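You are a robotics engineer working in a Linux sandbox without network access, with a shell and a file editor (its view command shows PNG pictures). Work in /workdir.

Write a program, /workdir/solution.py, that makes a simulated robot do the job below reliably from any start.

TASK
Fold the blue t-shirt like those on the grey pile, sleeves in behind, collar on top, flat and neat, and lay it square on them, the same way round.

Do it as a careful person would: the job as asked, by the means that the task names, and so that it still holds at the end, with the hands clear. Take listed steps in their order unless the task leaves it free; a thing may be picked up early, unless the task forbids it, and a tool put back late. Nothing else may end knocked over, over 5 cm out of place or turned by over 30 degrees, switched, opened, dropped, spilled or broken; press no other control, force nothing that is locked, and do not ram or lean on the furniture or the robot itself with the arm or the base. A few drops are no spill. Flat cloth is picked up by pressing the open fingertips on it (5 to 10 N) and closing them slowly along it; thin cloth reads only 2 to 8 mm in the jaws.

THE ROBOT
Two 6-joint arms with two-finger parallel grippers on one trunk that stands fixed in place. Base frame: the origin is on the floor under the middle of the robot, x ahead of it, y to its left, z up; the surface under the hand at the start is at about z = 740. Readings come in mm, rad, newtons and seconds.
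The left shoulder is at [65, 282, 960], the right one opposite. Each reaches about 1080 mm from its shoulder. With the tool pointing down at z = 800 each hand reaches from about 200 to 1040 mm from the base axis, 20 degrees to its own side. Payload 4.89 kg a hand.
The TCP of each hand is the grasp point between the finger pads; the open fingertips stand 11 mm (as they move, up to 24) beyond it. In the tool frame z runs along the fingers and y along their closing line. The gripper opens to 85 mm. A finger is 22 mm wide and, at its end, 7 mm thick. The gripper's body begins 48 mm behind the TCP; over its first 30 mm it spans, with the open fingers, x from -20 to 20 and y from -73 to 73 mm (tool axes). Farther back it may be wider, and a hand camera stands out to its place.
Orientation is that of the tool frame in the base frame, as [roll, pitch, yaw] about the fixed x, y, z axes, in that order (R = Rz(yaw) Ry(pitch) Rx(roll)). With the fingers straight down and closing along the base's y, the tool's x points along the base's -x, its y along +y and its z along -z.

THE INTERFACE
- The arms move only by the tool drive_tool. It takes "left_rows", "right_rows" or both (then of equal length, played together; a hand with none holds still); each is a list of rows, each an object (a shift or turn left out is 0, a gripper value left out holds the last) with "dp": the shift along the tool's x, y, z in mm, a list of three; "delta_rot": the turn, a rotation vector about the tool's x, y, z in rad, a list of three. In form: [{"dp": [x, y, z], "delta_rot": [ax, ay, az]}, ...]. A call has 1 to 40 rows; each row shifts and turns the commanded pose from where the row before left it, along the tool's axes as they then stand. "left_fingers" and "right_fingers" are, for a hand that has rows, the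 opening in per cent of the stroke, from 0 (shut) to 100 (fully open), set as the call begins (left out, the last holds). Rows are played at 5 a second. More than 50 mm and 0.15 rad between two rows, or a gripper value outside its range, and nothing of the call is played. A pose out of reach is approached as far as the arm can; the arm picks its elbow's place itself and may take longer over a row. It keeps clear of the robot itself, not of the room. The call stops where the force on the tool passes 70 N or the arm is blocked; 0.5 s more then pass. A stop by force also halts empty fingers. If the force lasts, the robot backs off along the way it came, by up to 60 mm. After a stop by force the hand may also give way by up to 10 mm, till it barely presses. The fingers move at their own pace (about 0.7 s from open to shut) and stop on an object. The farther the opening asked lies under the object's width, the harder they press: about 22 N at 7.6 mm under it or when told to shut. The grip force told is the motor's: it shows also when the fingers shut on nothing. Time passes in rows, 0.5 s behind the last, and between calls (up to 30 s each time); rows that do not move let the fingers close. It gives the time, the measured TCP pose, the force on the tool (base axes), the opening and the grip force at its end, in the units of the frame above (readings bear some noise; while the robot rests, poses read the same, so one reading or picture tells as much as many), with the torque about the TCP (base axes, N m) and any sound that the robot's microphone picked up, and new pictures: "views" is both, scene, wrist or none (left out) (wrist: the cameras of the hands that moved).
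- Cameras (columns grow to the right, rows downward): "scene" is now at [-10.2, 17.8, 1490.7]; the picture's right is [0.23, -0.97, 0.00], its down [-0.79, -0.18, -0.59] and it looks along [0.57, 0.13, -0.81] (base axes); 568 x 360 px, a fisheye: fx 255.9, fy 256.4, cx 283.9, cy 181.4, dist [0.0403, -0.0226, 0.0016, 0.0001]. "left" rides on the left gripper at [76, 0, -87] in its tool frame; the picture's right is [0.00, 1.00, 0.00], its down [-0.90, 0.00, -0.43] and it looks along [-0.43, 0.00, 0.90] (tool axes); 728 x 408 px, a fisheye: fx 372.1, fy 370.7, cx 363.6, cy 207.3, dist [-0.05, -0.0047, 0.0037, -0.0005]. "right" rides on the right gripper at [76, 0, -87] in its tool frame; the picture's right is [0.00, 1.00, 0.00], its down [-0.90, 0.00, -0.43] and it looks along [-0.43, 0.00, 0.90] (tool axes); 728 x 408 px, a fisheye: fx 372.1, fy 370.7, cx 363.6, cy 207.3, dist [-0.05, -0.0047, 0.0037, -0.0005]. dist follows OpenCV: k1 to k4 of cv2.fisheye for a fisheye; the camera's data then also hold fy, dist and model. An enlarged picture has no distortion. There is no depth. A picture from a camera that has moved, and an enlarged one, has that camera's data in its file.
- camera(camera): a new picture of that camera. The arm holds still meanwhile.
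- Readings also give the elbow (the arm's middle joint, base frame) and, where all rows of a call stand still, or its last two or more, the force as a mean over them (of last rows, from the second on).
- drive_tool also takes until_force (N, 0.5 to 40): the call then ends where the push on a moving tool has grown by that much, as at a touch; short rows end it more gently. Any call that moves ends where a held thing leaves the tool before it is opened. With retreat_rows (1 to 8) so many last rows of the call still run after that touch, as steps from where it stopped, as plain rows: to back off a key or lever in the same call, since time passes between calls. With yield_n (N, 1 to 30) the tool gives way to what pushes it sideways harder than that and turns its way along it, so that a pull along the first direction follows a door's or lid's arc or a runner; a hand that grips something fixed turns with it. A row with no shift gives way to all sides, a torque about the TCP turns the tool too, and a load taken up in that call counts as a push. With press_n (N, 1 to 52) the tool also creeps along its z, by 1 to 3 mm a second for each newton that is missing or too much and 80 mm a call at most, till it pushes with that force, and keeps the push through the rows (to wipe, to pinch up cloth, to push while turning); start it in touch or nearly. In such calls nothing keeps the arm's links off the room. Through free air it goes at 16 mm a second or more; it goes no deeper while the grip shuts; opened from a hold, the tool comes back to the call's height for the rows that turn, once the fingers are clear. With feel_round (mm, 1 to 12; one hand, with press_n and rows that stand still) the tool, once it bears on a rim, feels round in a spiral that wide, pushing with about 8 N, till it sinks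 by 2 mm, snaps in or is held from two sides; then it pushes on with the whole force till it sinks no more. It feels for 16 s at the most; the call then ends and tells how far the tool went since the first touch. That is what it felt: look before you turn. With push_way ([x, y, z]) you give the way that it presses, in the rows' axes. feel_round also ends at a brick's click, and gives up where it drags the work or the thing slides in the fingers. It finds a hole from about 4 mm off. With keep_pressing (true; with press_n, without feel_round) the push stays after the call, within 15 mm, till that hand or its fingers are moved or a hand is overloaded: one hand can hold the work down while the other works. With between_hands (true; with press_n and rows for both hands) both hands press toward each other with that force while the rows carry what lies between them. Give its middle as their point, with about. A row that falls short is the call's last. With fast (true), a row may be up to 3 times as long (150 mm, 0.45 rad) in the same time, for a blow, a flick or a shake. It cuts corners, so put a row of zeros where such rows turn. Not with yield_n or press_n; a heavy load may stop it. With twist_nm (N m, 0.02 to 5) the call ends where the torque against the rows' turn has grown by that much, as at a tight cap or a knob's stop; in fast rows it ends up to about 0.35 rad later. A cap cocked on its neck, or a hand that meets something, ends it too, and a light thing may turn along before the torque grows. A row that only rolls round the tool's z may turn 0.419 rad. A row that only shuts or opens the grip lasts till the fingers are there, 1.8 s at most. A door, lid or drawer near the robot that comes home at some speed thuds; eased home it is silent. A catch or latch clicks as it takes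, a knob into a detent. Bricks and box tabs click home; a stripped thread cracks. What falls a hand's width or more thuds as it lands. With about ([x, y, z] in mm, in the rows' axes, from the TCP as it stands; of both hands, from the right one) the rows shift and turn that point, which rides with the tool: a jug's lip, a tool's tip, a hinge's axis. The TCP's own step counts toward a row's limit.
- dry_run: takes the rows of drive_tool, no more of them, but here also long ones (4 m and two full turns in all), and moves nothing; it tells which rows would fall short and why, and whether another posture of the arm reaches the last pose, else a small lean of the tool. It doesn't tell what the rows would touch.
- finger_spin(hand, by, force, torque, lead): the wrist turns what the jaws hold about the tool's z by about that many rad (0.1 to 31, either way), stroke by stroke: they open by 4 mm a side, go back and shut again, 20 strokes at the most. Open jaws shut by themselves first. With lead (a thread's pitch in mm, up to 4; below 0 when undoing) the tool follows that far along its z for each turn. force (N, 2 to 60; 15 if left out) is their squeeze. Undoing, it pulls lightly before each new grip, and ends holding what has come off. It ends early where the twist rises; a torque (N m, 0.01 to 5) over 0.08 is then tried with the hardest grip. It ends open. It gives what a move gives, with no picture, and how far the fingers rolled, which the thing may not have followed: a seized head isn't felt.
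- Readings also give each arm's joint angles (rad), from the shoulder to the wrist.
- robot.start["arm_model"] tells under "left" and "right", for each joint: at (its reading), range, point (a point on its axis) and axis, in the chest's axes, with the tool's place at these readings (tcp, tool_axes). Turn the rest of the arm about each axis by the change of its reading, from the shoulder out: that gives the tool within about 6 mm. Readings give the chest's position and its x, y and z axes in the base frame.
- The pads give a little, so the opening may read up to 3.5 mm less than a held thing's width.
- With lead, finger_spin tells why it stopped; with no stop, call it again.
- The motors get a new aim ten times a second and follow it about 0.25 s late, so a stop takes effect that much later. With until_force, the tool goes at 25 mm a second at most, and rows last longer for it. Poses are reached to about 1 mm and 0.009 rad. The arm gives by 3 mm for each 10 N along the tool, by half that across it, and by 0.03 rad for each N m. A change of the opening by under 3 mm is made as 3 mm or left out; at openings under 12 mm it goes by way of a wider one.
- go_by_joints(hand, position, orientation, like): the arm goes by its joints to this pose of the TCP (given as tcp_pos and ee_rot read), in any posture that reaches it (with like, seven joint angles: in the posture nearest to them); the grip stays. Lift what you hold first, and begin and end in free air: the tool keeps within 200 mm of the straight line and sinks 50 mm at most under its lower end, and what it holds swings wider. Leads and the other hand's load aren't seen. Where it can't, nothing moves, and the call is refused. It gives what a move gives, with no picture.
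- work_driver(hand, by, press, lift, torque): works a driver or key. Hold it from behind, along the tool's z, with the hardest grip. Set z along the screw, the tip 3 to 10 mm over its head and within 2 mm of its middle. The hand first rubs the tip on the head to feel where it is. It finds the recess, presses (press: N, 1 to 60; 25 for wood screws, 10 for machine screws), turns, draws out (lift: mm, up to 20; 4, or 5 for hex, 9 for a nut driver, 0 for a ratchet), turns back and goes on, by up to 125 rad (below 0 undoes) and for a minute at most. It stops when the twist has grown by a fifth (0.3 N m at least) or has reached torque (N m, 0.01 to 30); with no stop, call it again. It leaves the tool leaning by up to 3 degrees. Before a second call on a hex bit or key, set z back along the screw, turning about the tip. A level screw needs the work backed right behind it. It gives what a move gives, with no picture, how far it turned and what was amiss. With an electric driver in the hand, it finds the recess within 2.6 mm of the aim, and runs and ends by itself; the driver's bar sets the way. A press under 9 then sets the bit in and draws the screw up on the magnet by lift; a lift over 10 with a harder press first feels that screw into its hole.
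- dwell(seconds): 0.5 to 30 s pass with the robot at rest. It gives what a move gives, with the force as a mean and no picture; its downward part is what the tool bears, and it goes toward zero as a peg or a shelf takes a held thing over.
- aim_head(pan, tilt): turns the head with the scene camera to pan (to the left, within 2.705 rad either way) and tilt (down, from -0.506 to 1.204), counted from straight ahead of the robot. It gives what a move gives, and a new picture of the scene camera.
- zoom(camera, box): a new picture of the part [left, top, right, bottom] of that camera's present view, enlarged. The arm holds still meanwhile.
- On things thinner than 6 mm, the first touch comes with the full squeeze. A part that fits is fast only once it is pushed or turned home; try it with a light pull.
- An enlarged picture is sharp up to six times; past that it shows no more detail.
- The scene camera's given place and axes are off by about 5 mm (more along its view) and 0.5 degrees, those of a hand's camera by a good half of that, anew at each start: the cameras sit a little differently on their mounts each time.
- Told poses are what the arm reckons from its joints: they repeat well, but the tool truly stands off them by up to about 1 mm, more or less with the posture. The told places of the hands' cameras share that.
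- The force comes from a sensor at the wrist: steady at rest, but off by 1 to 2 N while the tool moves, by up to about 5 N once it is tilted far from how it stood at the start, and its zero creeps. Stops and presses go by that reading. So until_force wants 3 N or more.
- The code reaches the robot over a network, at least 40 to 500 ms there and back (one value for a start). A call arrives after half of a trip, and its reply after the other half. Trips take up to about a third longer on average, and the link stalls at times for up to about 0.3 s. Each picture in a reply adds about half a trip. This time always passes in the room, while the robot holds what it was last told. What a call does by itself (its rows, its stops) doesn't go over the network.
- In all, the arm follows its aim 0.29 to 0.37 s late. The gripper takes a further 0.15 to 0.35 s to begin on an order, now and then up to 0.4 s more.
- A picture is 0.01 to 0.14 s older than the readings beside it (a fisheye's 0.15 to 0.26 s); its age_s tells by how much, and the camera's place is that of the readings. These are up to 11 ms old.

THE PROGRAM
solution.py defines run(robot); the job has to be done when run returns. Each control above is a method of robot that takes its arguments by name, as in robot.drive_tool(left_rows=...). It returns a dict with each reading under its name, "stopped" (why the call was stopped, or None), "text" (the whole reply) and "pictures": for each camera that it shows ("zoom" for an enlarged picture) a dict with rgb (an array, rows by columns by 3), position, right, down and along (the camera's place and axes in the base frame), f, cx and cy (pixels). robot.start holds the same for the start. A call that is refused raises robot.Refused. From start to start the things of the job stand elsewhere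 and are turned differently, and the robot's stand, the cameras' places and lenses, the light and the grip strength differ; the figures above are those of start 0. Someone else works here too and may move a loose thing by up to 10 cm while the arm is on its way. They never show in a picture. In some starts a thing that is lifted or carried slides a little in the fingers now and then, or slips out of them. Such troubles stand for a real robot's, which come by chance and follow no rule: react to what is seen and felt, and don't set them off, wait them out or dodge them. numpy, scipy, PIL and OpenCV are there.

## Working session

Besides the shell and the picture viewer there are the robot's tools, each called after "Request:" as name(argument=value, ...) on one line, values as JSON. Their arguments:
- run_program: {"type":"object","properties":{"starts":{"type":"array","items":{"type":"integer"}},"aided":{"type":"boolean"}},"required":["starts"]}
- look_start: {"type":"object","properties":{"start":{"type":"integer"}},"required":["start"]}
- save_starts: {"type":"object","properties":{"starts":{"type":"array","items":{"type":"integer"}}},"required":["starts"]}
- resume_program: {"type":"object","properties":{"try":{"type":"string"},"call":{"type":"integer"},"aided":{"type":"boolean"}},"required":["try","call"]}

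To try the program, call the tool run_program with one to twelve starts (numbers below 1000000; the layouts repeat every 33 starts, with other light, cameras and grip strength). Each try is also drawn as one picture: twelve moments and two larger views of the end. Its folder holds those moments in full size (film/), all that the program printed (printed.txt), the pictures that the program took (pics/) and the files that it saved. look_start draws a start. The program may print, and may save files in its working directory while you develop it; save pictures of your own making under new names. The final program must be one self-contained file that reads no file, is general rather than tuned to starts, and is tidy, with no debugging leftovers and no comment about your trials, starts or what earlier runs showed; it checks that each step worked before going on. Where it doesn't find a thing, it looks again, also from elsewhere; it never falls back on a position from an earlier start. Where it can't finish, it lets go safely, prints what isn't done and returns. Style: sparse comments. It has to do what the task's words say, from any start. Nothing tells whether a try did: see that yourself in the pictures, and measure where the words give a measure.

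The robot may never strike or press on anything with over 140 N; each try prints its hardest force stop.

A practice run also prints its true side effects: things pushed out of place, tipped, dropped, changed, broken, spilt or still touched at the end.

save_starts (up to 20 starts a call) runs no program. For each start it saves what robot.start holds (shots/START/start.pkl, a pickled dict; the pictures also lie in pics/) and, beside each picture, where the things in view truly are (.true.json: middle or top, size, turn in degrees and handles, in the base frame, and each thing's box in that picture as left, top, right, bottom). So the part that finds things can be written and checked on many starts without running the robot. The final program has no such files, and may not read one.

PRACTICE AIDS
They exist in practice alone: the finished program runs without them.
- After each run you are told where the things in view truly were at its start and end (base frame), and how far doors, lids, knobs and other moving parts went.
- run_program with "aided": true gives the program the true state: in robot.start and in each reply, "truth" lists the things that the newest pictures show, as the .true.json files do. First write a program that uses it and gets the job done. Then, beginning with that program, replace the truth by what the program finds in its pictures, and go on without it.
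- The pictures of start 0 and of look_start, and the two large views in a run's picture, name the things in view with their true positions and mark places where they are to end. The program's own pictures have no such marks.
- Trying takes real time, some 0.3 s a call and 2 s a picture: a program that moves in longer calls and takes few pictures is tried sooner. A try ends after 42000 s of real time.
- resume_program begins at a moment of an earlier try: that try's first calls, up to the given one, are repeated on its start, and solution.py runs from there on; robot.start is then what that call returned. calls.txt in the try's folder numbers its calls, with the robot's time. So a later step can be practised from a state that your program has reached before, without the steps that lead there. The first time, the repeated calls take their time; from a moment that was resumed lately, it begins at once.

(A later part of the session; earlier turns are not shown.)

View /workdir/pics/a.png

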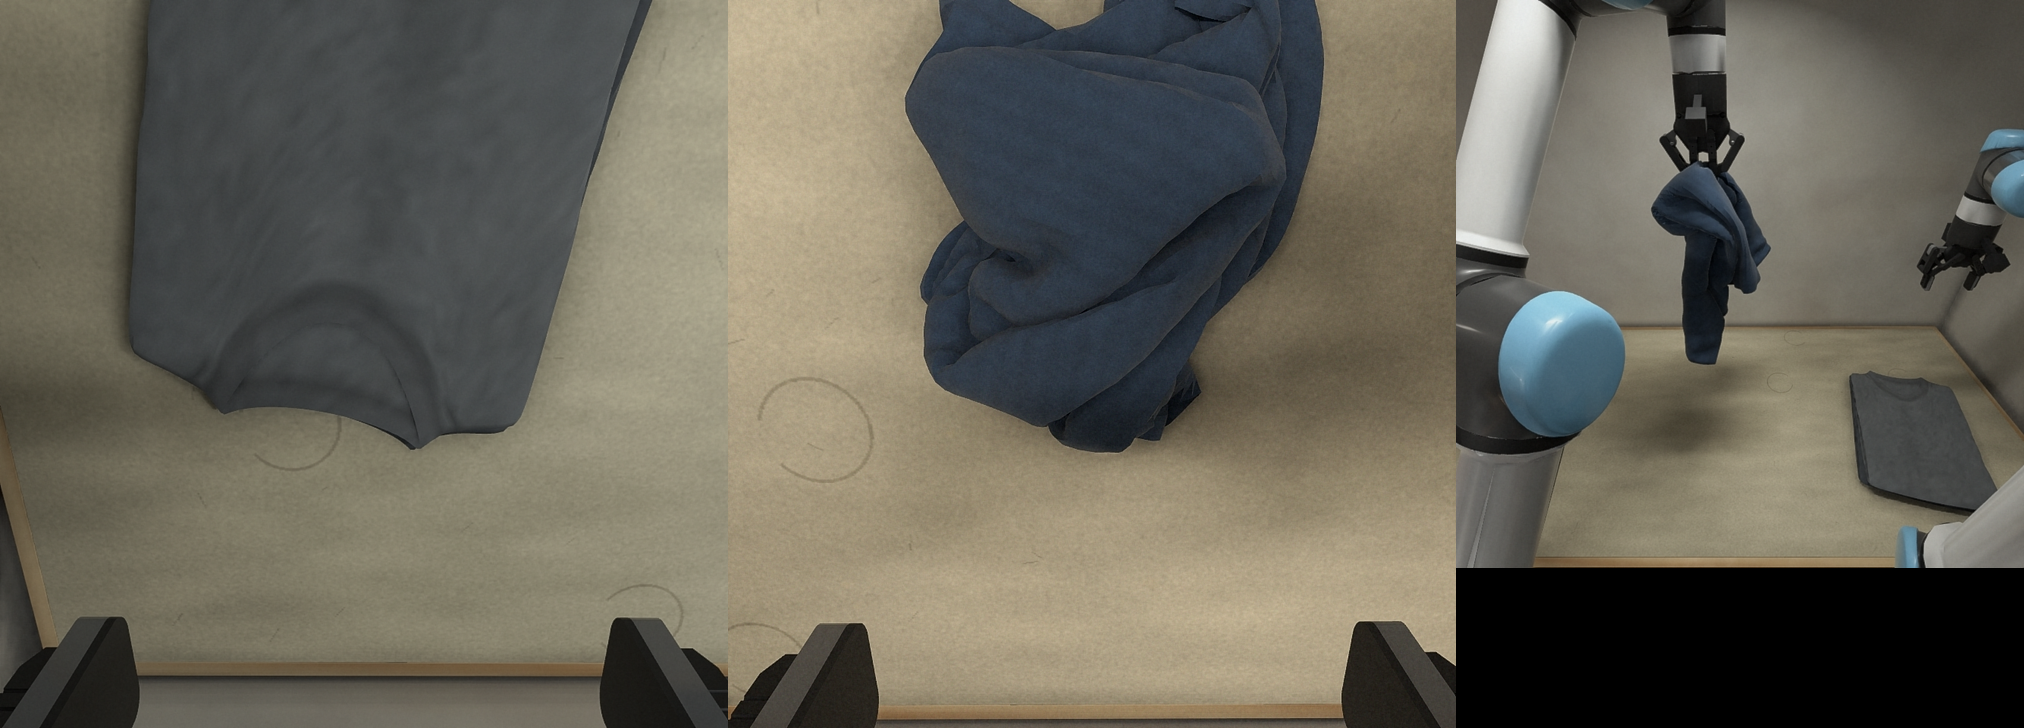

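View /workdir/pics/b.png

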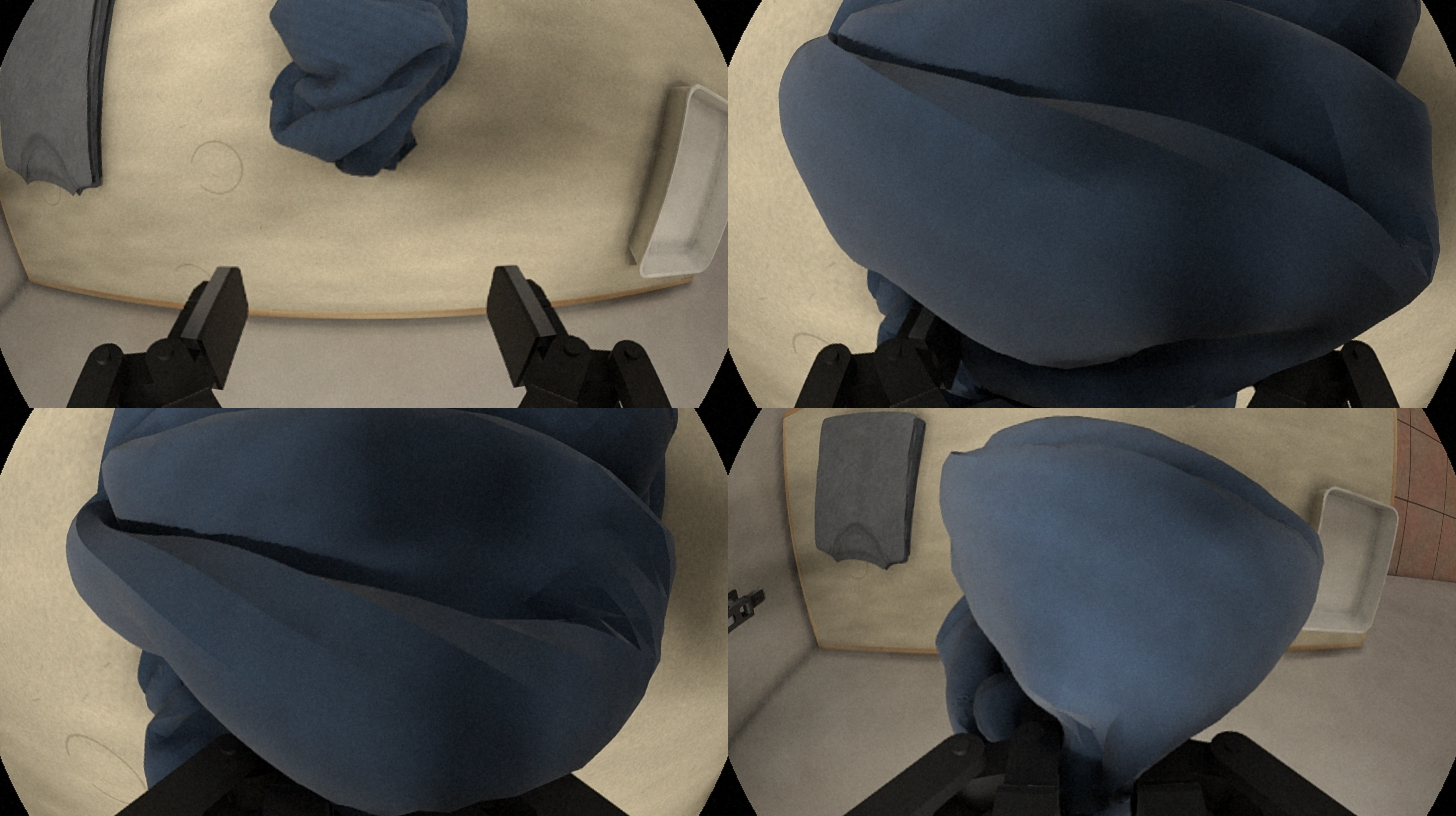

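```bash
cd /workdir/dev; cat > core.py <<'E'
import cv2
import numpy as np
from scipy import ndimage, optimize
from scipy.spatial.transform import Rotation

HANDS = ("left", "right")
SIDE = {"left": 1.0, "right": -1.0}
UP = np.array([0.0, 0.0, 1.0])


def unit(v):
    v = np.asarray(v, float)
    return v / max(np.linalg.norm(v), 1e-9)


def heading(v):
    return float(np.arctan2(v[1], v[0]))


def way(angle):
    return np.array([np.cos(angle), np.sin(angle)])


def wrap(angle):
    return (angle + np.pi) % (2 * np.pi) - np.pi


def at(xy, z):
    return np.array([xy[0], xy[1], z], float)


def turn(vector):
    return cv2.Rodrigues(np.asarray(vector, float))[0]


def turn_between(a, b):
    return Rotation.from_matrix(a.T @ b).as_rotvec()


def other(hand):
    return "right" if hand == "left" else "left"


def tool(yaw, lean=0.0, toward=0.0):
    """Fingers down, closing across the heading yaw, then leant so that they point to the heading toward."""
    upright = turn(UP * yaw) @ np.diag([-1.0, 1.0, -1.0])
    return turn(at(way(toward - np.pi / 2), 0) * lean) @ upright


class Arm:
    """Closed-form kinematics of one arm, elbow up."""

    UPPER, FORE, OFFSET, WRIST, HAND = 425.0, 392.2, 134.0, 100.0, 242.0

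    def __init__(self, hand, start):
        model = start["arm_model"][hand]
        self.side = SIDE[hand]
        self.base = np.array(model["point"][0]) + np.array(start["chest position"])
        self.range = np.array(model["range"])[[0, 1, 3, 4, 5, 6]]

    def bearing(self, p):
        d = np.asarray(p)[:2] - self.base[:2]
        return heading(d) + self.side * np.arcsin(min(1.0, self.OFFSET / np.linalg.norm(d)))

    def solve(self, p, R):
        """Joint angles and the stretch that is left (mm, below 0 out of reach)."""
        z = R[:, 2]
        wrist = p - self.HAND * z
        psi = self.bearing(wrist)
        e, n = at(way(psi), 0), at(way(psi + np.pi / 2), 0)
        a = unit(np.cross(z, n))
        phi = np.arctan2(-a[2], a @ e)
        v = wrist - self.WRIST * a - self.base
        r, h = v @ e, v[2]
        span = np.hypot(r, h)
        c = (span**2 - self.UPPER**2 - self.FORE**2) / (2 * self.UPPER * self.FORE)
        elbow = np.arccos(np.clip(c, -1, 1))
        shoulder = np.arctan2(r, h) - np.arctan2(self.FORE * np.sin(elbow), self.UPPER + self.FORE * np.cos(elbow))
        swing = np.arccos(np.clip(-self.side * (z @ n), -1, 1))
        roll = self.side * np.arctan2(np.cross(a, -R[:, 0]) @ -z, a @ -R[:, 0])
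        q = np.array([-self.side * psi, shoulder, elbow, shoulder + elbow - phi, swing, roll])
        return q, self.UPPER + self.FORE - span

    def reaches(self, p, R, spare=12.0):
        q, stretch = self.solve(p, R)
        inside = np.all(q > self.range[:, 0] + 0.08) and np.all(q < self.range[:, 1] - 0.08)
        return bool(inside and stretch > spare and abs(np.sin(q[4])) > 0.25)
E
cat > /tmp/t.py <<'E'
import sys,pickle; sys.path.insert(0,'/workdir/dev')
from core import *
np.set_printoptions(precision=3,suppress=True)
for s in (0,1,31):
    d=pickle.load(open(f'/workdir/shots/{s}/start.pkl','rb'))
    for h in HANDS:
        A=Arm(h,d); R=Rotation.from_euler('xyz',d[h+'_ee_rot']).as_matrix()
        print(A.solve(np.array(d[h+'_tcp_pos']),R),d[h+'_joint angles'])
# check against exponential model
def fk(m,q):
    q=np.insert(q,2,0); R=np.eye(3); t=np.zeros(3)
    for qi,a0,p,ax in zip(q,m['at'],m['point'],m['axis']):
        Ri=turn(np.array(ax)*(qi-a0)); p=np.array(p); t=R@(p-Ri@p)+t; R=R@Ri
    return R@np.array(m['tcp'])+t+d['chest position'],R@np.array(m['tool_axes']).T
for h in HANDS:
    A=Arm(h,d)
    for k in range(4):
        p=np.array([550,0,900])+np.random.randn(3)*80; R=tool(np.random.randn(),np.random.rand(),np.random.randn())
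        q,_=A.solve(p,R); p2,R2=fk(d['arm_model'][h],q); print(q,p2-p,turn_between(R,R2))
print(tool(0,0.5,0))
E
python3 /tmp/t.py
```

```text
(array([-0.037,  0.144,  1.566,  1.711,  1.57 , -0.038]), np.float64(237.60619144098223)) [-0.037, 0.145, 0.0, 1.567, 1.712, 1.571, -0.037]
(array([0.197, 0.039, 1.699, 1.737, 1.57 , 0.197]), np.float64(276.9204418634856)) [0.195, 0.038, 0.0, 1.698, 1.737, 1.571, 0.197]
(array([0.646, 0.294, 1.329, 1.624, 1.57 , 0.646]), np.float64(173.68508723222135)) [0.646, 0.295, 0.0, 1.328, 1.625, 1.571, 0.646]
(array([-0.722, -0.173,  1.915,  1.746,  1.572, -0.723]), np.float64(346.1894649903544)) [-0.723, -0.173, 0.0, 1.915, 1.745, 1.573, -0.724]
(array([0.375, 0.455, 1.335, 1.789, 1.569, 0.376]), np.float64(175.07758811729605)) [0.375, 0.456, 0.0, 1.333, 1.789, 1.569, 0.375]
(array([-0.554, -0.234,  2.114,  1.88 ,  1.571, -0.556]), np.float64(414.6543585040267)) [-0.555, -0.234, 0.0, 2.114, 1.88, 1.571, -0.557]
[0.613 0.555 1.528 2.457 2.272 1.474] [-0.105  0.127  0.14 ] [-0. -0. -0.]
[0.321 0.361 1.886 2.476 1.621 0.532] [-0.134  0.066  0.123] [-0.  0. -0.]
[ 0.359  0.245  1.999  3.     1.535 -0.104] [-0.158  0.075  0.125] [-0.  0. -0.]
[0.816 0.448 1.338 1.857 1.869 1.516] [-0.072  0.155  0.037] [-0. -0. -0.]
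[0.501 0.291 1.957 2.253 1.614 1.43 ] [-0.251 -0.051  0.021] [ 0. -0. -0.]
[ 0.791  0.612  1.75   2.493  2.303 -0.066] [-0.028 -0.165  0.075] [ 0.  0. -0.]
[0.435 0.614 1.504 2.201 1.435 0.368] [-0.208 -0.072  0.028] [ 0.  0. -0.]
[0.67  0.46  1.841 2.667 2.191 0.218] [-0.063 -0.15   0.056] [ 0.  0. -0.]
[[-0.878 -0.     0.479]
 [ 0.     1.     0.   ]
 [-0.479  0.    -0.878]]
```

```bash
cd /workdir/dev; cat > body.py <<'E'


def pose(p, yaw, lean=0.0, toward=0.0):
    """A hand's pose as x, y, z, yaw and the lean vector, which blend linearly along a path."""
    return np.array([p[0], p[1], p[2], yaw, *(lean * way(toward))], float)


def frame(v):
    return tool(v[3], np.hypot(v[4], v[5]), heading(v[4:]))


def tip_length(opening):
    """How far the fingertips stand beyond the TCP."""
    return 57.0 * np.cos(np.arcsin(opening / 114.0 - 0.1045)) - 32.7


class Body:
    def __init__(self, robot):
        self.robot = robot
        self.state = robot.start
        self.arms = {h: Arm(h, robot.start) for h in HANDS}
        self.now = {h: self.measured(h, 0.0) for h in HANDS}

    def read(self, hand, name):
        return np.array(self.state[f"{hand}_{name}"], float)

    def measured(self, hand, near_yaw):
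        R = Rotation.from_euler("xyz", self.read(hand, "ee_rot")).as_matrix()
        lean, toward = np.arccos(np.clip(-R[2, 2], -1, 1)), heading(R[:, 2])
        rest = R @ tool(0.0, lean, toward).T
        yaw = Rotation.from_matrix(rest).as_rotvec() @ -R[:, 2]
        return pose(self.read(hand, "tcp_pos"), near_yaw + wrap(yaw - near_yaw), lean, toward)

    def reaches(self, hand, v, spare=12.0):
        return self.arms[hand].reaches(v[:3], frame(v), spare)

    def rows(self, hand, path):
        p = self.read(hand, "tcp_pos")
        R = Rotation.from_euler("xyz", self.read(hand, "ee_rot")).as_matrix()
        rows = []
        for v in path:
            R1 = frame(v)
            rows.append({"dp": (R.T @ (v[:3] - p)).tolist(), "delta_rot": turn_between(R, R1).tolist()})
            p, R = v[:3], R1
        return rows

    def play(self, paths, **options):
        """Runs one pose a row; returns whether all rows were played."""
        count = len(next(iter(paths.values())))
        for first in range(0, count, 40):
            rows = {h + "_rows": self.rows(h, path[first:first + 40]) for h, path in paths.items()}
            fast = any(np.linalg.norm(r["dp"]) > 49 or np.linalg.norm(r["delta_rot"]) > 0.148
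                       for each in rows.values() for r in each)
            extra = dict(options, fast=True) if fast else dict(options)
            if first + 40 < count:
                extra.pop("views", None)
            self.state = self.robot.drive_tool(**rows, **extra)
            for h, path in paths.items():
                aim = path[min(first + 40, count) - 1]
                seen = self.measured(h, aim[3])
                self.now[h] = aim.copy() if np.linalg.norm(seen[:3] - aim[:3]) < 3 else seen
            if self.state["stopped"]:
                return False
        return True

    def move(self, *legs, speed=450.0, **options):
        """Each leg maps hands to poses and may set its own speed (mm/s) or number of rows."""
        hands = [h for h in HANDS if any(h in leg for leg in legs)]
        last = {h: self.now[h] for h in hands}
        paths = {h: [] for h in hands}
        for leg in legs:
            step = leg.get("speed", speed) / 5
            goal = {h: np.asarray(leg.get(h, last[h]), float) for h in hands}
            count = leg.get("rows", 1)
            for h in hands:
                d = goal[h] - last[h]
                swing = (abs(d[3]) + np.hypot(d[4], d[5])) / np.clip(step / 300, 0.13, 0.4)
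                count = max(count, int(np.ceil(max(np.linalg.norm(d[:3]) / step, swing))))
            for h in hands:
                paths[h] += [last[h] + (goal[h] - last[h]) * (i + 1) / count for i in range(count)]
            last = goal
        return self.play(paths, **options)
E
cat > dbg.py <<'E'


import time as _time, pickle as _pickle, glob as _glob
np.set_printoptions(precision=2, suppress=True, linewidth=200)


class Spy:
    def __init__(self, robot):
        self._r = robot; self.start = robot.start; self.Refused = robot.Refused; self.n = 0; self.t0 = _time.time(); self.truth = robot.start.get('truth')
    def __getattr__(self, name):
        f = getattr(self._r, name)
        def g(**kw):
            t = _time.time(); r = f(**kw); self.n += 1
            if r.get('truth'): self.truth = r['truth']
            opt = {k: (len(v) if k.endswith('rows') else v) for k, v in kw.items()}
            s = f"#{self.n} {name} {opt} real {_time.time()-t:.0f}/{_time.time()-self.t0:.0f} clock {r.get('clock')}"
            for h in HANDS:
                if h + '_rows' in kw and h + '_tcp_pos' in r:
                    s += f"\n    {h} {r[h+'_tcp_pos']} F {r[h+'_force']} w {r[h+'_gripper_width']} g {r[h+'_finger_force']}"
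            for line in r['text'].split('\n'):
                if ':' not in line[:45] or 'stopped' in line or 'reach' in line or 'sound' in line or 'heard' in line:
                    if name == 'drive_tool': s += '\n    ! ' + line[:300]
            for th in r.get('truth') or []:
                if 'own_corners' in th and name == 'drive_tool':
                    s += f"\n    T {[[int(x) for x in c] for c in th['own_corners']]} neck {[int(x) for x in th['neck']]} open {th['lies_open']} top {th['top_z']}"
            print(s, flush=True)
            return r
        return g
    def shirt(self):
        return [t for t in self.truth if 'blue' in t['name']][0]


def layout_of(start):
    import json
    tab = json.load(open('/workdir/dev/layouts.json'))
    p = np.array(start['left_tcp_pos'] + start['right_tcp_pos'])
    return int(np.argmin([np.linalg.norm(p - np.array(v)) for v in tab]))
E
python3 - <<'E'
import pickle,json
json.dump([(lambda d:d['left_tcp_pos']+d['right_tcp_pos'])(pickle.load(open(f'/workdir/shots/{s}/start.pkl','rb'))) for s in range(33)],open('/workdir/dev/layouts.json','w'))
E
cat > e2.py <<'E'


def run(robot):
    robot = Spy(robot); b = Body(robot); s = layout_of(robot.start)
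    t = robot.shirt()
    c = np.array(t['centre'][:2])
    p = np.array({0: t['own_corners'][0], 8: t['own_corners'][3], 12: t['own_corners'][1], 19: t['neck']}[s][:2])
    d = unit(c - p); p = p + 15 * d
    h = 'left'; A = b.arms[h]
    yaw = A.bearing(p) + wrap(2 * (heading(d) - A.bearing(p))) / 2
    robot.aim_head(pan=0.0, tilt=0.35)
    z = 740 + tip_length(42)
    b.move({h: pose(at(p, 900), yaw), 'right': pose([450, -450, 1100], 0)}, left_fingers=50, views='wrist')
    b.move({h: pose(at(p, z + 8), yaw), 'speed': 240})
    b.move({h: b.now[h], 'rows': 3}, press_n=7)
    b.move({h: b.now[h], 'rows': 4}, press_n=7, left_fingers=0)
    top = np.array([520., 40, 1720]); psi = A.bearing(top)
    T = pose(top, psi, 1.75, psi)
    print(b.reaches(h, T), A.solve(T[:3], frame(T)))
    b.move({h: pose(at(p, 850), yaw), 'speed': 250}, {h: pose([500, 40, 1200], psi, 0.5, psi)}, {h: T}, views='scene')
    dz = np.array([0, 0, 90, 0, 0, 0]); dy = np.array([0, 100, 0, 0, 0, 0])
    b.move(*[{h: v, 'rows': 1} for v in (T - dz, T, T - dz, T, T + dy, T, T + dy, T, T, T)], speed=700, views='scene')
    robot.zoom(camera='scene', box=[140, 0, 420, 360])
E
cat core.py body.py dbg.py e2.py > ../solution.py; python3 - <<'E'
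import sys; sys.path.insert(0,'/workdir')
from solution import *
class R: start=_pickle.load(open('/workdir/shots/0/start.pkl','rb')) if 0 else __import__('pickle').load(open('/workdir/shots/0/start.pkl','rb'))
b=Body(R); print(b.now)
v=pose([1,2,3],0.7,1.75,0.4); R.start['left_ee_rot']=Rotation.from_matrix(frame(v)).as_euler('xyz'); print(v,b.measured('left',0))
A=b.arms['left']; top=np.array([520.,40,1720]); psi=A.bearing(top); T=pose(top,psi,1.75,psi); print(A.solve(T[:3],frame(T)))
print([tip_length(w) for w in (0,20,42,85)])
E
```

```text
{'left': array([ 614.1,  306.4, 1083.8,   -0. ,   -0. ,   -0. ]), 'right': array([ 527.3, -190.2, 1077.6,   -0. ,    0. ,    0. ])}
[1.   2.   3.   0.7  1.61 0.68] [ 614.1   306.4  1083.8     0.7     1.61    0.68]
(array([ 0.46,  0.05,  1.01,  2.8 ,  1.57, -0.  ]), np.float64(100.94017137261255))
[np.float64(23.987918534287353), np.float64(24.15639900442165), np.float64(22.279024252436486), np.float64(11.044400873140326)]
```

Request:
run_program(starts=[0,8,12,19], aided=true)

```text
start 0: the program ran to its end; ended at 16 s after 8 calls; force stops 0; side effects: work shirt is still touched; picture: runs/005_start0/film.png
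truly, at the start (base frame, mm): blue work t-shirt middle [500.0, 47.0, 779.0], its own corners (two of the hem, then the upper outer ends) [[369.0, 63.0, 742.0], [451.0, 56.0, 742.0], [502.0, -23.0, 741.0], [397.0, 149.0, 741.0]], the middle of its top edge [621.0, 62.0, 742.0], 14% lying open; folded work t-shirt middle [472.0, -472.0, 769.0], turned -101.0 degrees; folded work t-shirt middle [488.0, -469.0, 749.0], turned -104.0 degrees
truly, at the end (base frame, mm): blue work t-shirt middle [555.0, 3.0, 1414.0], its own corners (two of the hem, then the upper outer ends) [[547.0, 24.0, 1714.0], [563.0, 67.0, 1371.0], [534.0, -24.0, 1090.0], [606.0, 61.0, 1315.0]], the middle of its top edge [595.0, -23.0, 1187.0], 7% lying open; folded work t-shirt middle [472.0, -472.0, 769.0], turned -101.0 degrees; folded work t-shirt middle [488.0, -469.0, 749.0], turned -104.0 degrees
#1 aim_head {'pan': 0.0, 'tilt': 0.35} real 1/1 clock 1.5
#2 drive_tool {'left_rows': 5, 'right_rows': 5, 'left_fingers': 50, 'views': 'wrist', 'fast': True} real 2/4 clock 4.2
    left [384.7, 61.6, 899.5] F [0.0, 0.3, 0.8] w 42.4 g 0.1
    right [449.5, -450.0, 1100.1] F [-0.1, 0.6, -0.4] w 85.1 g 0.1
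    ! left joints allow a turn about the tool's z of: [3.491, -2.618]
    ! right joints allow a turn about the tool's z of: [3.491, -2.618]
    T [[369, 63, 742], [451, 56, 742], [502, -23, 741], [397, 149, 741]] neck [621, 62, 742] open 0.14 top 852.0
#3 drive_tool {'left_rows': 3} real 15/19 clock 6.6
    left [383.4, 61.0, 770.0] F [-0.1, -0.5, 1.4] w 42.4 g 0.0
    ! left joints allow a turn about the tool's z of: [3.491, -2.618]
    T [[370, 60, 741], [451, 56, 742], [502, -23, 741], [397, 149, 741]] neck [621, 62, 742] open 0.14 top 852.0
#4 drive_tool {'left_rows': 3, 'press_n': 7} real 16/35 clock 8.0
    left [383.5, 60.9, 767.6] F [-0.4, 0.3, 2.7] w 42.4 g 0.3
    ! left joints allow a turn about the tool's z of: [3.491, -2.618]
    T [[371, 59, 741], [451, 56, 742], [502, -23, 741], [397, 149, 741]] neck [621, 62, 742] open 0.14 top 852.0
#5 drive_tool {'left_rows': 4, 'press_n': 7, 'left_fingers': 0} real 19/54 clock 9.6
    left [384.6, 60.8, 769.4] F [-0.6, 0.4, 5.4] w 4.8 g 21.8
    ! left joints allow a turn about the tool's z of: [3.491, -2.618]
    T [[374, 61, 741], [451, 56, 742], [502, -23, 741], [396, 148, 741]] neck [620, 63, 742] open 0.14 top 852.0
True (array([ 0.46,  0.05,  1.01,  2.8 ,  1.57, -0.  ]), np.float64(100.94017137261255))
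#6 drive_tool {'left_rows': 13, 'views': 'scene', 'fast': True} real 44/98 clock 13.0
    left [518.9, 43.9, 1719.3] F [1.8, -2.7, 0.5] w 4.4 g 21.7
    ! left joints allow a turn about the tool's z of: [2.967, -2.967]
    T [[546, 29, 1714], [603, 82, 1383], [558, 22, 1096], [636, 78, 1322]] neck [592, -11, 1190] open 0.07 top 1757.0
#7 drive_tool {'left_rows': 10, 'views': 'scene', 'fast': True} real 38/135 clock 15.8
    left [520.4, 38.9, 1718.8] F [2.0, -3.4, 0.0] w 4.4 g 22.6
    ! left joints allow a turn about the tool's z of: [2.967, -2.967]
    T [[547, 24, 1714], [577, 44, 1369], [547, -74, 1096], [620, 21, 1313]] neck [584, -64, 1191] open 0.09 top 1757.0
#8 zoom {'camera': 'scene', 'box': [140, 0, 420, 360]} real 3/138 clock None

start 8: the program ran to its end; ended at 17 s after 8 calls; force stops 0; side effects: work shirt is still touched; picture: runs/005_start8/film.png
truly, at the start (base frame, mm): blue work t-shirt middle [549.0, 87.0, 779.0], its own corners (two of the hem, then the upper outer ends) [[421.0, 123.0, 742.0], [501.0, 103.0, 742.0], [540.0, 18.0, 741.0], [461.0, 203.0, 741.0]], the middle of its top edge [670.0, 85.0, 742.0], 14% lying open; folded work t-shirt middle [515.0, -427.0, 769.0], turned -89.0 degrees; folded work t-shirt middle [532.0, -423.0, 749.0], turned -92.0 degrees
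truly, at the end (base frame, mm): blue work t-shirt middle [558.0, 35.0, 1484.0], its own corners (two of the hem, then the upper outer ends) [[503.0, 95.0, 1396.0], [499.0, -11.0, 1157.0], [644.0, 19.0, 1209.0], [546.0, 35.0, 1696.0]], the middle of its top edge [599.0, 83.0, 1469.0], 8% lying open; folded work t-shirt middle [515.0, -427.0, 769.0], turned -89.0 degrees; folded work t-shirt middle [532.0, -423.0, 749.0], turned -92.0 degrees
#1 aim_head {'pan': 0.0, 'tilt': 0.35} real 1/1 clock 1.5
#2 drive_tool {'left_rows': 4, 'right_rows': 4, 'left_fingers': 50, 'views': 'wrist', 'fast': True} real 2/4 clock 3.9
    left [470.2, 190.9, 899.6] F [0.4, -0.9, 0.3] w 42.4 g 0.0
    right [449.9, -449.7, 1099.3] F [-0.1, -0.3, -0.4] w 85.2 g 0.1
    ! left joints allow a turn about the tool's z of: [2.269, -3.665]
    ! right joints allow a turn about the tool's z of: [3.491, -2.618]
    T [[421, 123, 742], [501, 103, 742], [540, 18, 741], [461, 203, 741]] neck [670, 85, 742] open 0.14 top 852.0
#3 drive_tool {'left_rows': 3} real 8/12 clock 5.6
    left [470.5, 190.3, 771.5] F [0.1, -0.4, 3.0] w 42.8 g 0.2
    ! left joints allow a turn about the tool's z of: [2.269, -3.665]
    T [[420, 122, 742], [501, 103, 742], [540, 18, 741], [461, 203, 741]] neck [670, 85, 742] open 0.14 top 852.0
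#4 drive_tool {'left_rows': 3, 'press_n': 7} real 24/35 clock 7.0
    left [470.1, 191.1, 770.2] F [0.2, -0.8, 5.4] w 42.8 g 1.1
    ! left joints allow a turn about the tool's z of: [2.269, -3.665]
    T [[420, 122, 742], [501, 103, 742], [540, 18, 741], [461, 204, 741]] neck [670, 85, 742] open 0.14 top 852.0
#5 drive_tool {'left_rows': 4, 'press_n': 7, 'left_fingers': 0} real 47/82 clock 9.9
    left [470.3, 190.8, 771.8] F [-2.3, -2.2, 9.5] w 6.4 g 17.6
    ! left joints allow a turn about the tool's z of: [2.269, -3.665]
    T [[420, 123, 742], [501, 103, 742], [540, 18, 741], [461, 202, 741]] neck [670, 86, 742] open 0.14 top 853.0
True (array([ 0.46,  0.05,  1.01,  2.8 ,  1.57, -0.  ]), np.float64(100.90721536601325))
#6 drive_tool {'left_rows': 13, 'views': 'scene', 'fast': True} real 58/140 clock 13.5
    left [518.9, 40.5, 1717.5] F [-0.4, -0.2, -1.3] w 5.2 g 25.4
    ! left joints allow a turn about the tool's z of: [2.967, -2.967]
    T [[503, 73, 1394], [501, -44, 1161], [655, 3, 1214], [546, 34, 1694]] neck [610, 50, 1469] open 0.08 top 1759.0
#7 drive_tool {'left_rows': 10, 'views': 'scene', 'fast': True} real 46/186 clock 16.4
    left [519.6, 40.0, 1719.4] F [-0.8, -0.9, -0.7] w 5.2 g 26.0
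    ! left joints allow a turn about the tool's z of: [2.967, -2.967]
    T [[512, 43, 1388], [495, -136, 1175], [639, -67, 1219], [546, 34, 1696]] neck [606, 48, 1466] open 0.09 top 1761.0
#8 zoom {'camera': 'scene', 'box': [140, 0, 420, 360]} real 5/191 clock None

start 12: the program ran to its end; ended at 18 s after 8 calls; force stops 0; side effects: work shirt is still touched; picture: runs/005_start12/film.png
truly, at the start (base frame, mm): blue work t-shirt middle [569.0, 58.0, 779.0], its own corners (two of the hem, then the upper outer ends) [[443.0, 98.0, 742.0], [522.0, 76.0, 742.0], [558.0, -11.0, 741.0], [486.0, 178.0, 741.0]], the middle of its top edge [690.0, 52.0, 742.0], 14% lying open; folded work t-shirt middle [556.0, -387.0, 769.0], turned -102.0 degrees; folded work t-shirt middle [571.0, -384.0, 749.0], turned -104.0 degrees
truly, at the end (base frame, mm): blue work t-shirt middle [555.0, 15.0, 1489.0], its own corners (two of the hem, then the upper outer ends) [[514.0, -34.0, 1369.0], [511.0, -46.0, 1510.0], [630.0, -29.0, 1376.0], [535.0, 40.0, 1216.0]], the middle of its top edge [580.0, 82.0, 1305.0], 7% lying open; folded work t-shirt middle [556.0, -387.0, 769.0], turned -102.0 degrees; folded work t-shirt middle [571.0, -384.0, 749.0], turned -104.0 degrees
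#1 aim_head {'pan': 0.0, 'tilt': 0.35} real 1/1 clock 1.4
#2 drive_tool {'left_rows': 4, 'right_rows': 4, 'left_fingers': 50, 'views': 'wrist', 'fast': True} real 3/4 clock 3.8
    left [537.1, 72.0, 899.7] F [-0.1, 0.5, -0.4] w 42.3 g 0.0
    right [450.0, -450.4, 1100.0] F [0.4, 0.4, -0.7] w 85.1 g 0.0
    ! left joints allow a turn about the tool's z of: [2.967, -2.967]
    ! right joints allow a turn about the tool's z of: [3.491, -2.618]
    T [[443, 98, 742], [522, 76, 742], [558, -11, 741], [486, 178, 741]] neck [690, 52, 742] open 0.14 top 852.0
#3 drive_tool {'left_rows': 3} real 15/18 clock 5.2
    left [537.2, 68.4, 781.8] F [-4.0, -2.2, 28.5] w 47.6 g 8.5
    ! left joints allow a turn about the tool's z of: [2.967, -2.967]
    T [[442, 99, 742], [522, 76, 741], [558, -10, 741], [487, 179, 741]] neck [690, 53, 742] open 0.14 top 837.0
#4 drive_tool {'left_rows': 3, 'press_n': 7} real 45/64 clock 7.2
    left [536.5, 69.5, 785.9] F [-0.7, -1.4, 11.9] w 43.7 g 2.0
    ! left joints allow a turn about the tool's z of: [2.967, -2.967]
    T [[442, 99, 742], [522, 76, 741], [558, -11, 741], [487, 179, 741]] neck [690, 52, 742] open 0.14 top 838.0
#5 drive_tool {'left_rows': 4, 'press_n': 7, 'left_fingers': 0} real 73/136 clock 10.5
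    left [535.9, 70.2, 790.8] F [-0.1, -0.5, 7.0] w 3.9 g 20.6
    ! left joints allow a turn about the tool's z of: [2.967, -2.967]
    T [[442, 99, 742], [522, 76, 741], [558, -11, 741], [488, 179, 741]] neck [690, 52, 742] open 0.14 top 838.0
True (array([0.46, 0.05, 1.01, 2.8 , 1.57, 0.  ]), np.float64(100.9266295006671))
#6 drive_tool {'left_rows': 12, 'views': 'scene', 'fast': True} real 54/191 clock 14.4
    left [519.7, 36.5, 1716.8] F [-1.4, 2.1, -0.8] w 3.6 g 20.9
    ! left joints allow a turn about the tool's z of: [2.967, -2.967]
    T [[514, -13, 1368], [567, -42, 1515], [630, -7, 1375], [524, 80, 1219]] neck [575, 113, 1310] open 0.08 top 1745.0
#7 drive_tool {'left_rows': 10, 'views': 'scene', 'fast': True} real 41/232 clock 18.1
    left [519.6, 40.1, 1720.7] F [-1.3, 1.1, -0.7] w 3.6 g 21.2
    ! left joints allow a turn about the tool's z of: [2.967, -2.967]
    T [[525, -34, 1368], [514, -49, 1511], [633, -31, 1377], [539, 36, 1216]] neck [581, 81, 1305] open 0.07 top 1749.0
#8 zoom {'camera': 'scene', 'box': [140, 0, 420, 360]} real 2/234 clock None

start 19: the program ran to its end; ended at 16 s after 8 calls; force stops 0; side effects: work shirt is still touched; picture: runs/005_start19/film.png
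truly, at the start (base frame, mm): blue work t-shirt middle [562.0, 45.0, 779.0], its own corners (two of the hem, then the upper outer ends) [[430.0, 52.0, 742.0], [512.0, 50.0, 742.0], [569.0, -24.0, 741.0], [451.0, 139.0, 741.0]], the middle of its top edge [681.0, 69.0, 742.0], 14% lying open; folded work t-shirt middle [605.0, -388.0, 769.0], turned -87.0 degrees; folded work t-shirt middle [621.0, -380.0, 749.0], turned -89.0 degrees
truly, at the end (base frame, mm): blue work t-shirt middle [535.0, 47.0, 1491.0], its own corners (two of the hem, then the upper outer ends) [[509.0, 80.0, 1168.0], [489.0, 58.0, 1168.0], [515.0, 16.0, 1439.0], [601.0, 51.0, 1449.0]], the middle of its top edge [597.0, 13.0, 1706.0], 7% lying open; folded work t-shirt middle [605.0, -388.0, 769.0], turned -87.0 degrees; folded work t-shirt middle [621.0, -380.0, 749.0], turned -89.0 degrees
#1 aim_head {'pan': 0.0, 'tilt': 0.35} real 1/1 clock 1.4
#2 drive_tool {'left_rows': 4, 'right_rows': 4, 'left_fingers': 50, 'views': 'wrist', 'fast': True} real 3/4 clock 3.5
    left [665.7, 65.6, 899.2] F [0.0, 0.2, -0.4] w 43.0 g 0.0
    right [449.3, -450.0, 1100.1] F [-0.1, 0.2, 0.3] w 85.0 g 0.0
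    ! left joints allow a turn about the tool's z of: [3.491, -2.443]
    ! right joints allow a turn about the tool's z of: [3.491, -2.618]
    T [[430, 52, 742], [512, 50, 742], [569, -24, 741], [451, 139, 741]] neck [681, 69, 742] open 0.14 top 852.0
#3 drive_tool {'left_rows': 3} real 11/15 clock 5.3
    left [667.2, 66.3, 773.3] F [0.6, 0.0, 5.0] w 43.0 g 1.0
    ! left joints allow a turn about the tool's z of: [3.491, -2.443]
    T [[430, 52, 742], [512, 50, 742], [569, -25, 741], [451, 139, 741]] neck [680, 69, 741] open 0.14 top 849.0
#4 drive_tool {'left_rows': 3, 'press_n': 7} real 27/42 clock 6.8
    left [667.2, 66.6, 772.4] F [0.7, -0.7, 5.9] w 43.8 g 0.9
    ! left joints allow a turn about the tool's z of: [3.491, -2.443]
    T [[430, 52, 742], [512, 50, 742], [569, -25, 741], [451, 139, 741]] neck [680, 69, 741] open 0.14 top 849.0
#5 drive_tool {'left_rows': 4, 'press_n': 7, 'left_fingers': 0} real 36/78 clock 8.9
    left [667.6, 65.0, 774.4] F [0.5, -0.3, 8.4] w 8.8 g 32.9
    ! left joints allow a turn about the tool's z of: [3.491, -2.443]
    T [[430, 52, 742], [512, 50, 742], [569, -26, 741], [454, 140, 741]] neck [678, 78, 741] open 0.14 top 849.0
True (array([ 0.46,  0.05,  1.01,  2.8 ,  1.57, -0.  ]), np.float64(101.09242185117103))
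#6 drive_tool {'left_rows': 13, 'views': 'scene', 'fast': True} real 55/133 clock 12.5
    left [522.9, 34.8, 1717.3] F [0.1, 6.0, -2.2] w 7.7 g 29.1
    ! left joints allow a turn about the tool's z of: [2.967, -2.967]
    T [[502, 19, 1169], [477, 4, 1171], [553, -5, 1443], [596, 56, 1450]] neck [597, 6, 1710] open 0.06 top 1746.0
#7 drive_tool {'left_rows': 10, 'views': 'scene', 'fast': True} real 42/175 clock 15.5
    left [520.6, 39.0, 1719.3] F [0.5, 6.5, -3.2] w 7.7 g 28.8
    ! left joints allow a turn about the tool's z of: [2.967, -2.967]
    T [[518, -28, 1174], [466, -24, 1173], [512, -10, 1442], [594, 58, 1448]] neck [598, 14, 1706] open 0.07 top 1748.0
#8 zoom {'camera': 'scene', 'box': [140, 0, 420, 360]} real 6/181 clock None
```

```bash
cd /workdir; ls -la --time-style=full-iso runs/*/printed.txt runs/*/solution.py
```

```text
-rw-r--r-- 1 agent agent 10244 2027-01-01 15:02:57.814609943 +0000 runs/004_start0/printed.txt
-rw-r--r-- 1 agent agent  2000 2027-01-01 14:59:18.441621394 +0000 runs/004_start0/solution.py
-rw-r--r-- 1 agent agent  2340 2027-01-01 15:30:00.494669251 +0000 runs/005_start0/printed.txt
-rw-r--r-- 1 agent agent  9488 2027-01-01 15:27:41.464121026 +0000 runs/005_start0/solution.py
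-rw-r--r-- 1 agent agent  2346 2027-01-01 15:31:36.758672769 +0000 runs/005_start12/printed.txt
-rw-r--r-- 1 agent agent  9488 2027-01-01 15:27:42.050326681 +0000 runs/005_start12/solution.py
-rw-r--r-- 1 agent agent  2337 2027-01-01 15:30:43.574670825 +0000 runs/005_start19/printed.txt
-rw-r--r-- 1 agent agent  9488 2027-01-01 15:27:41.797642146 +0000 runs/005_start19/solution.py
-rw-r--r-- 1 agent agent  2354 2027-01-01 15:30:53.986671206 +0000 runs/005_start8/printed.txt
-rw-r--r-- 1 agent agent  9488 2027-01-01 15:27:41.940437208 +0000 runs/005_start8/solution.py
```

```bash
cd /workdir; cat > dev/mont.py <<'E'
import sys
from PIL import Image, ImageDraw
def mont(files,out,cols=4,h=None,label=True):
    ims=[Image.open(f).convert('RGB') for f in files]
    if h: ims=[i.resize((int(i.size[0]*h/i.size[1]),h),Image.LANCZOS) for i in ims]
    w=max(i.size[0] for i in ims); H=max(i.size[1] for i in ims); rows=(len(ims)+cols-1)//cols
    o=Image.new('RGB',(w*min(cols,len(ims)),H*rows))
    for k,(i,f) in enumerate(zip(ims,files)):
        if label: ImageDraw.Draw(i).text((3,3),f.replace('runs/','').replace('/pics','').replace('/workdir/','').replace('.png',''),fill=(255,255,0))
        o.paste(i,(w*(k%cols),H*(k//cols)))
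    o.save(out)
if __name__=='__main__':
    mont(sys.argv[4:],sys.argv[1],int(sys.argv[2]),int(sys.argv[3]))
E
python3 dev/mont.py pics/a.png 4 480 runs/005*/pics/008_zoom.png runs/005*/pics/002_left.png
```

```text
Traceback (most recent call last):
  File "/workdir/dev/mont.py", line 13, in <module>
    mont(sys.argv[4:],sys.argv[1],int(sys.argv[2]),int(sys.argv[3]))
    ~~~~^^^^^^^^^^^^^^^^^^^^^^^^^^^^^^^^^^^^^^^^^^^^^^^^^^^^^^^^^^^^
  File "/workdir/dev/mont.py", line 4, in mont
    ims=[Image.open(f).convert('RGB') for f in files]
         ~~~~~~~~~~^^^
FileNotFoundError: [Errno 2] No such file or directory: 'runs/005*/pics/008_zoom.png'
```

View /workdir/pics/a.png

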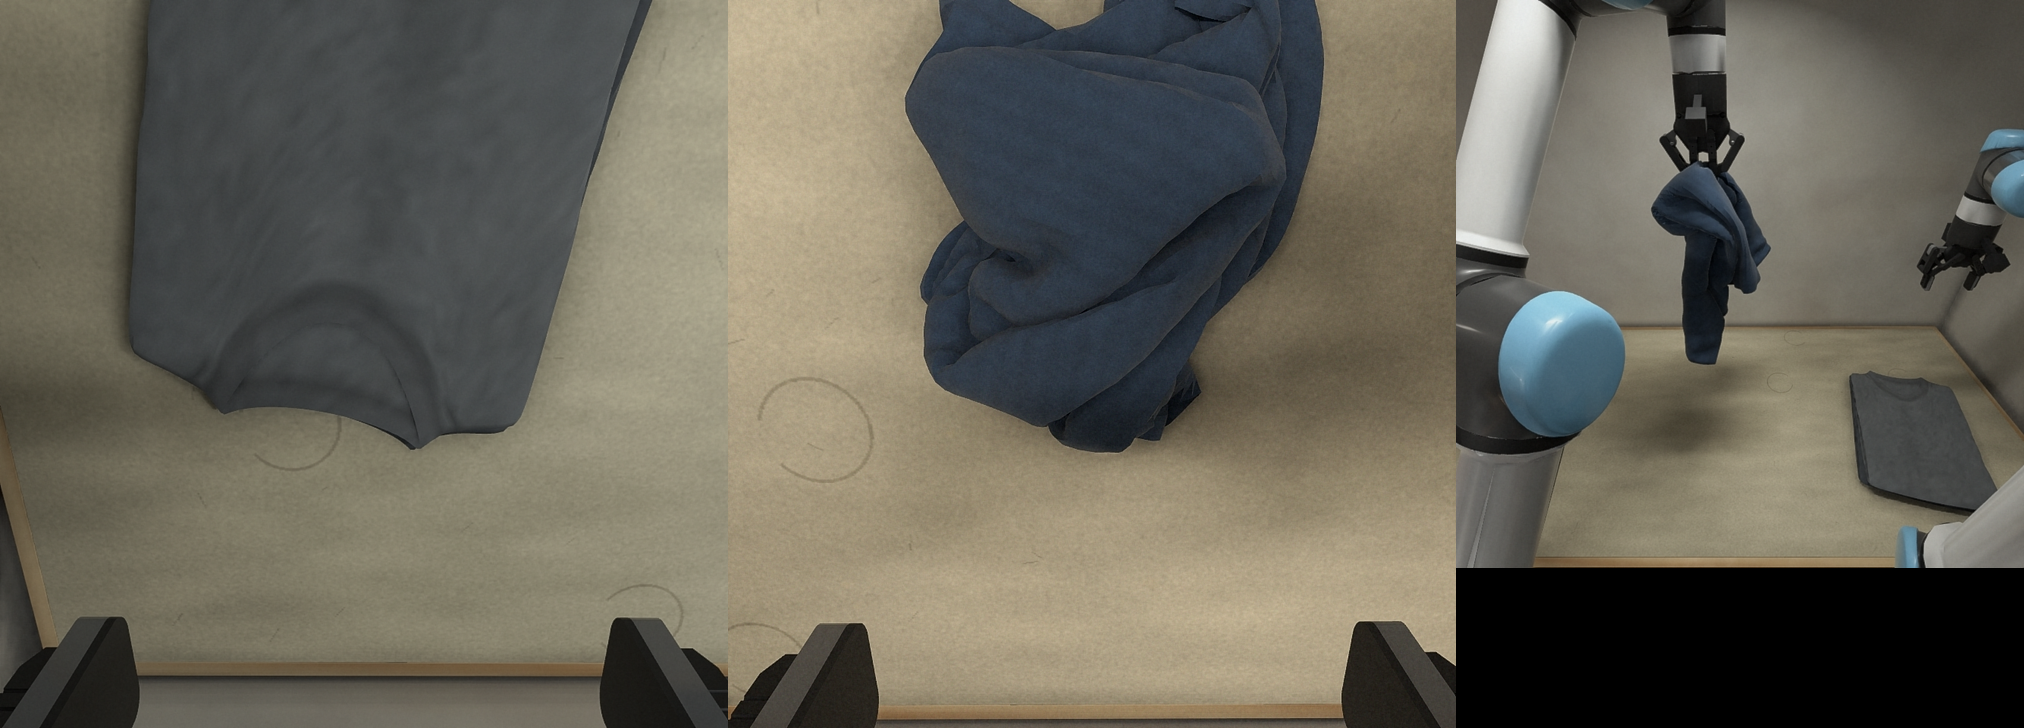

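```bash
cd /workdir; ls runs/005_start0/pics/*.png; python3 dev/mont.py pics/a.png 4 480 runs/005*/pics/*_zoom.png
```

```text
runs/005_start0/pics/000_left.png
runs/005_start0/pics/000_right.png
runs/005_start0/pics/000_scene.png
runs/005_start0/pics/001_scene.png
runs/005_start0/pics/002_left.png
runs/005_start0/pics/002_right.png
runs/005_start0/pics/007_scene.png
runs/005_start0/pics/008_scene.png
runs/005_start0/pics/009_zoom.png
```

View /workdir/pics/a.png

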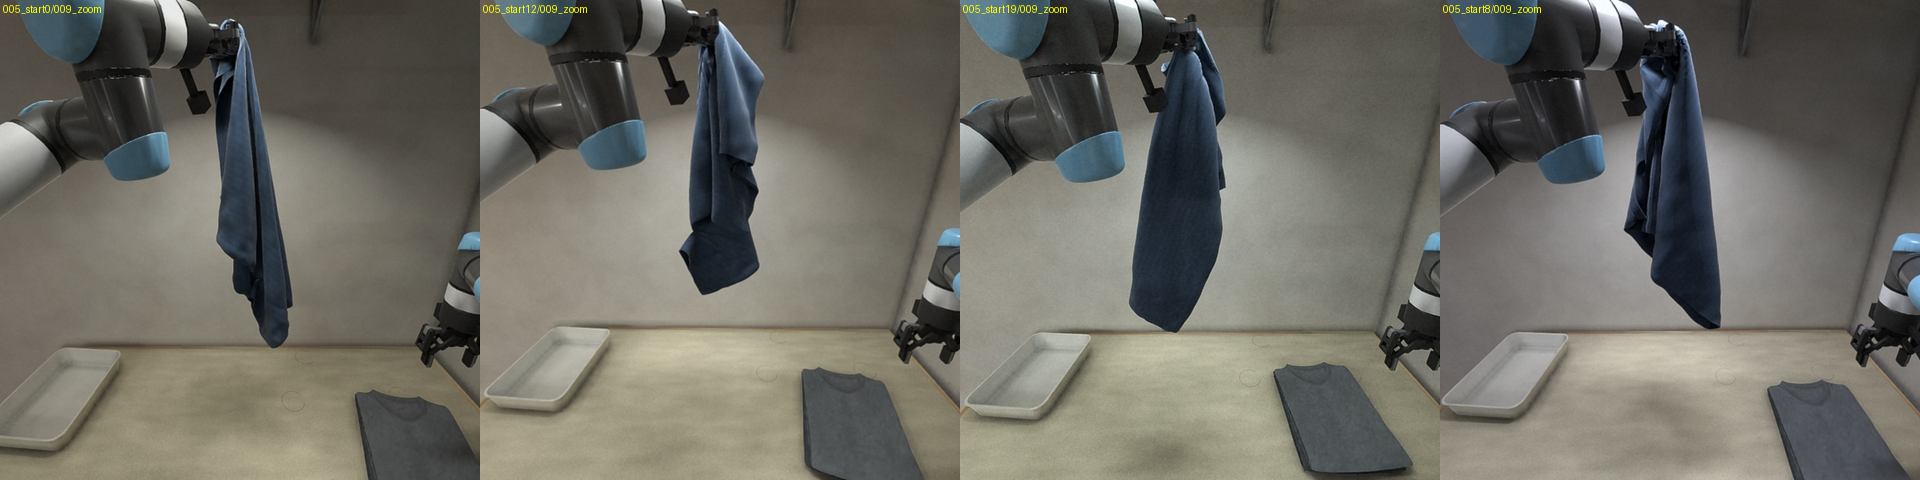

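```bash
cd /workdir/dev; cat > vis.py <<'E'


def project(picture, points):
    """Pixel coordinates of base-frame points, and which of them the picture shows."""
    d = np.asarray(points, np.float32) - np.asarray(picture["position"], np.float32)
    x, y, z = (d @ np.asarray(picture[k], np.float32) for k in ("right", "down", "along"))
    if picture.get("model") == "fisheye":
        r = np.maximum(np.hypot(x, y), 1e-6)
        t = np.arctan2(r, z)
        k1, k2, k3, k4 = (float(k) for k in picture["dist"])
        t2 = t * t
        scale = t * (1 + t2 * (k1 + t2 * (k2 + t2 * (k3 + t2 * k4)))) / r
        ahead = t < 1.0
    else:
        scale = 1 / np.maximum(z, 1.0)
        ahead = z > 1
    u = float(picture["cx"]) + float(picture["f"]) * x * scale
    v = float(picture["cy"]) + float(picture.get("fy", picture["f"])) * y * scale
    rows, columns = picture["rgb"].shape[:2]
    return u, v, ahead & (u > 1) & (v > 1) & (u < columns - 2) & (v < rows - 2)


class Plan:
    """A picture seen from straight above on the plane of height z; rows run along x, columns along y."""

    def __init__(self, picture, low, high, z, cell=2.0):
        self.low, self.cell = np.array(low, float), cell
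        xs, ys = (np.arange(low[i], high[i], cell, dtype=np.float32) for i in (0, 1))
        self.xy = np.stack(np.meshgrid(xs, ys, indexing="ij"), -1)
        u, v, self.seen = project(picture, np.dstack([self.xy, np.full(self.xy.shape[:2], z, np.float32)]))
        self.rgb = cv2.remap(picture["rgb"], u, v, cv2.INTER_LINEAR)
        self.rgb[~self.seen] = 0
E
cat > tools.py <<'E'
import json,pickle,glob,os,re,numpy as np,cv2
from PIL import Image,ImageDraw
np.set_printoptions(precision=2,suppress=True,linewidth=200)
def load(f):
    d=json.load(open(f.replace('.png','.json'))); d['rgb']=np.array(Image.open(f).convert('RGB')); return d
def start(s): return pickle.load(open(f'/workdir/shots/{s}/start.pkl','rb'))
def show(rgb): return np.ascontiguousarray(rgb[::-1,::-1])
def grid(ims,out,cols=4,labels=None):
    w=max(i.shape[1] for i in ims); H=max(i.shape[0] for i in ims); rows=(len(ims)+cols-1)//cols
    o=Image.new('RGB',(w*min(cols,len(ims)),H*rows))
    for k,i in enumerate(ims):
        im=Image.fromarray(i if i.ndim==3 else np.dstack([i]*3))
        if labels: ImageDraw.Draw(im).text((3,3),str(labels[k]),fill=(255,0,0),font_size=14)
        o.paste(im,(w*(k%cols),H*(k//cols)))
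    o.save(out)
E
cat core.py body.py vis.py > lib.py; cat > /tmp/t.py <<'E'
import sys; sys.path.insert(0,'/workdir/dev')
from lib import *; from tools import *
ims=[]
for s in range(33):
    P=Plan(start(s)['pictures']['scene'],(0,-1300),(1500,1200),740,7.)
    im=P.rgb.copy()
    for x in range(200,1500,200): im[int(x/7),::4]=(255,0,0) if x!=1000 else (0,0,255)
    for y in range(-1200,1200,200): im[::4,int((y+1300)/7)]=(255,0,0) if y else (0,0,255)
    for sd in (1,-1): cv2.circle(im,(int((420*sd+1300)/7),int(60/7)),int(920/7),(0,200,0),1)
    ims.append(show(im))
grid(ims,'/workdir/pics/a.png',5,list(range(33)))
E
python3 /tmp/t.py
```

```text
(no output)
```

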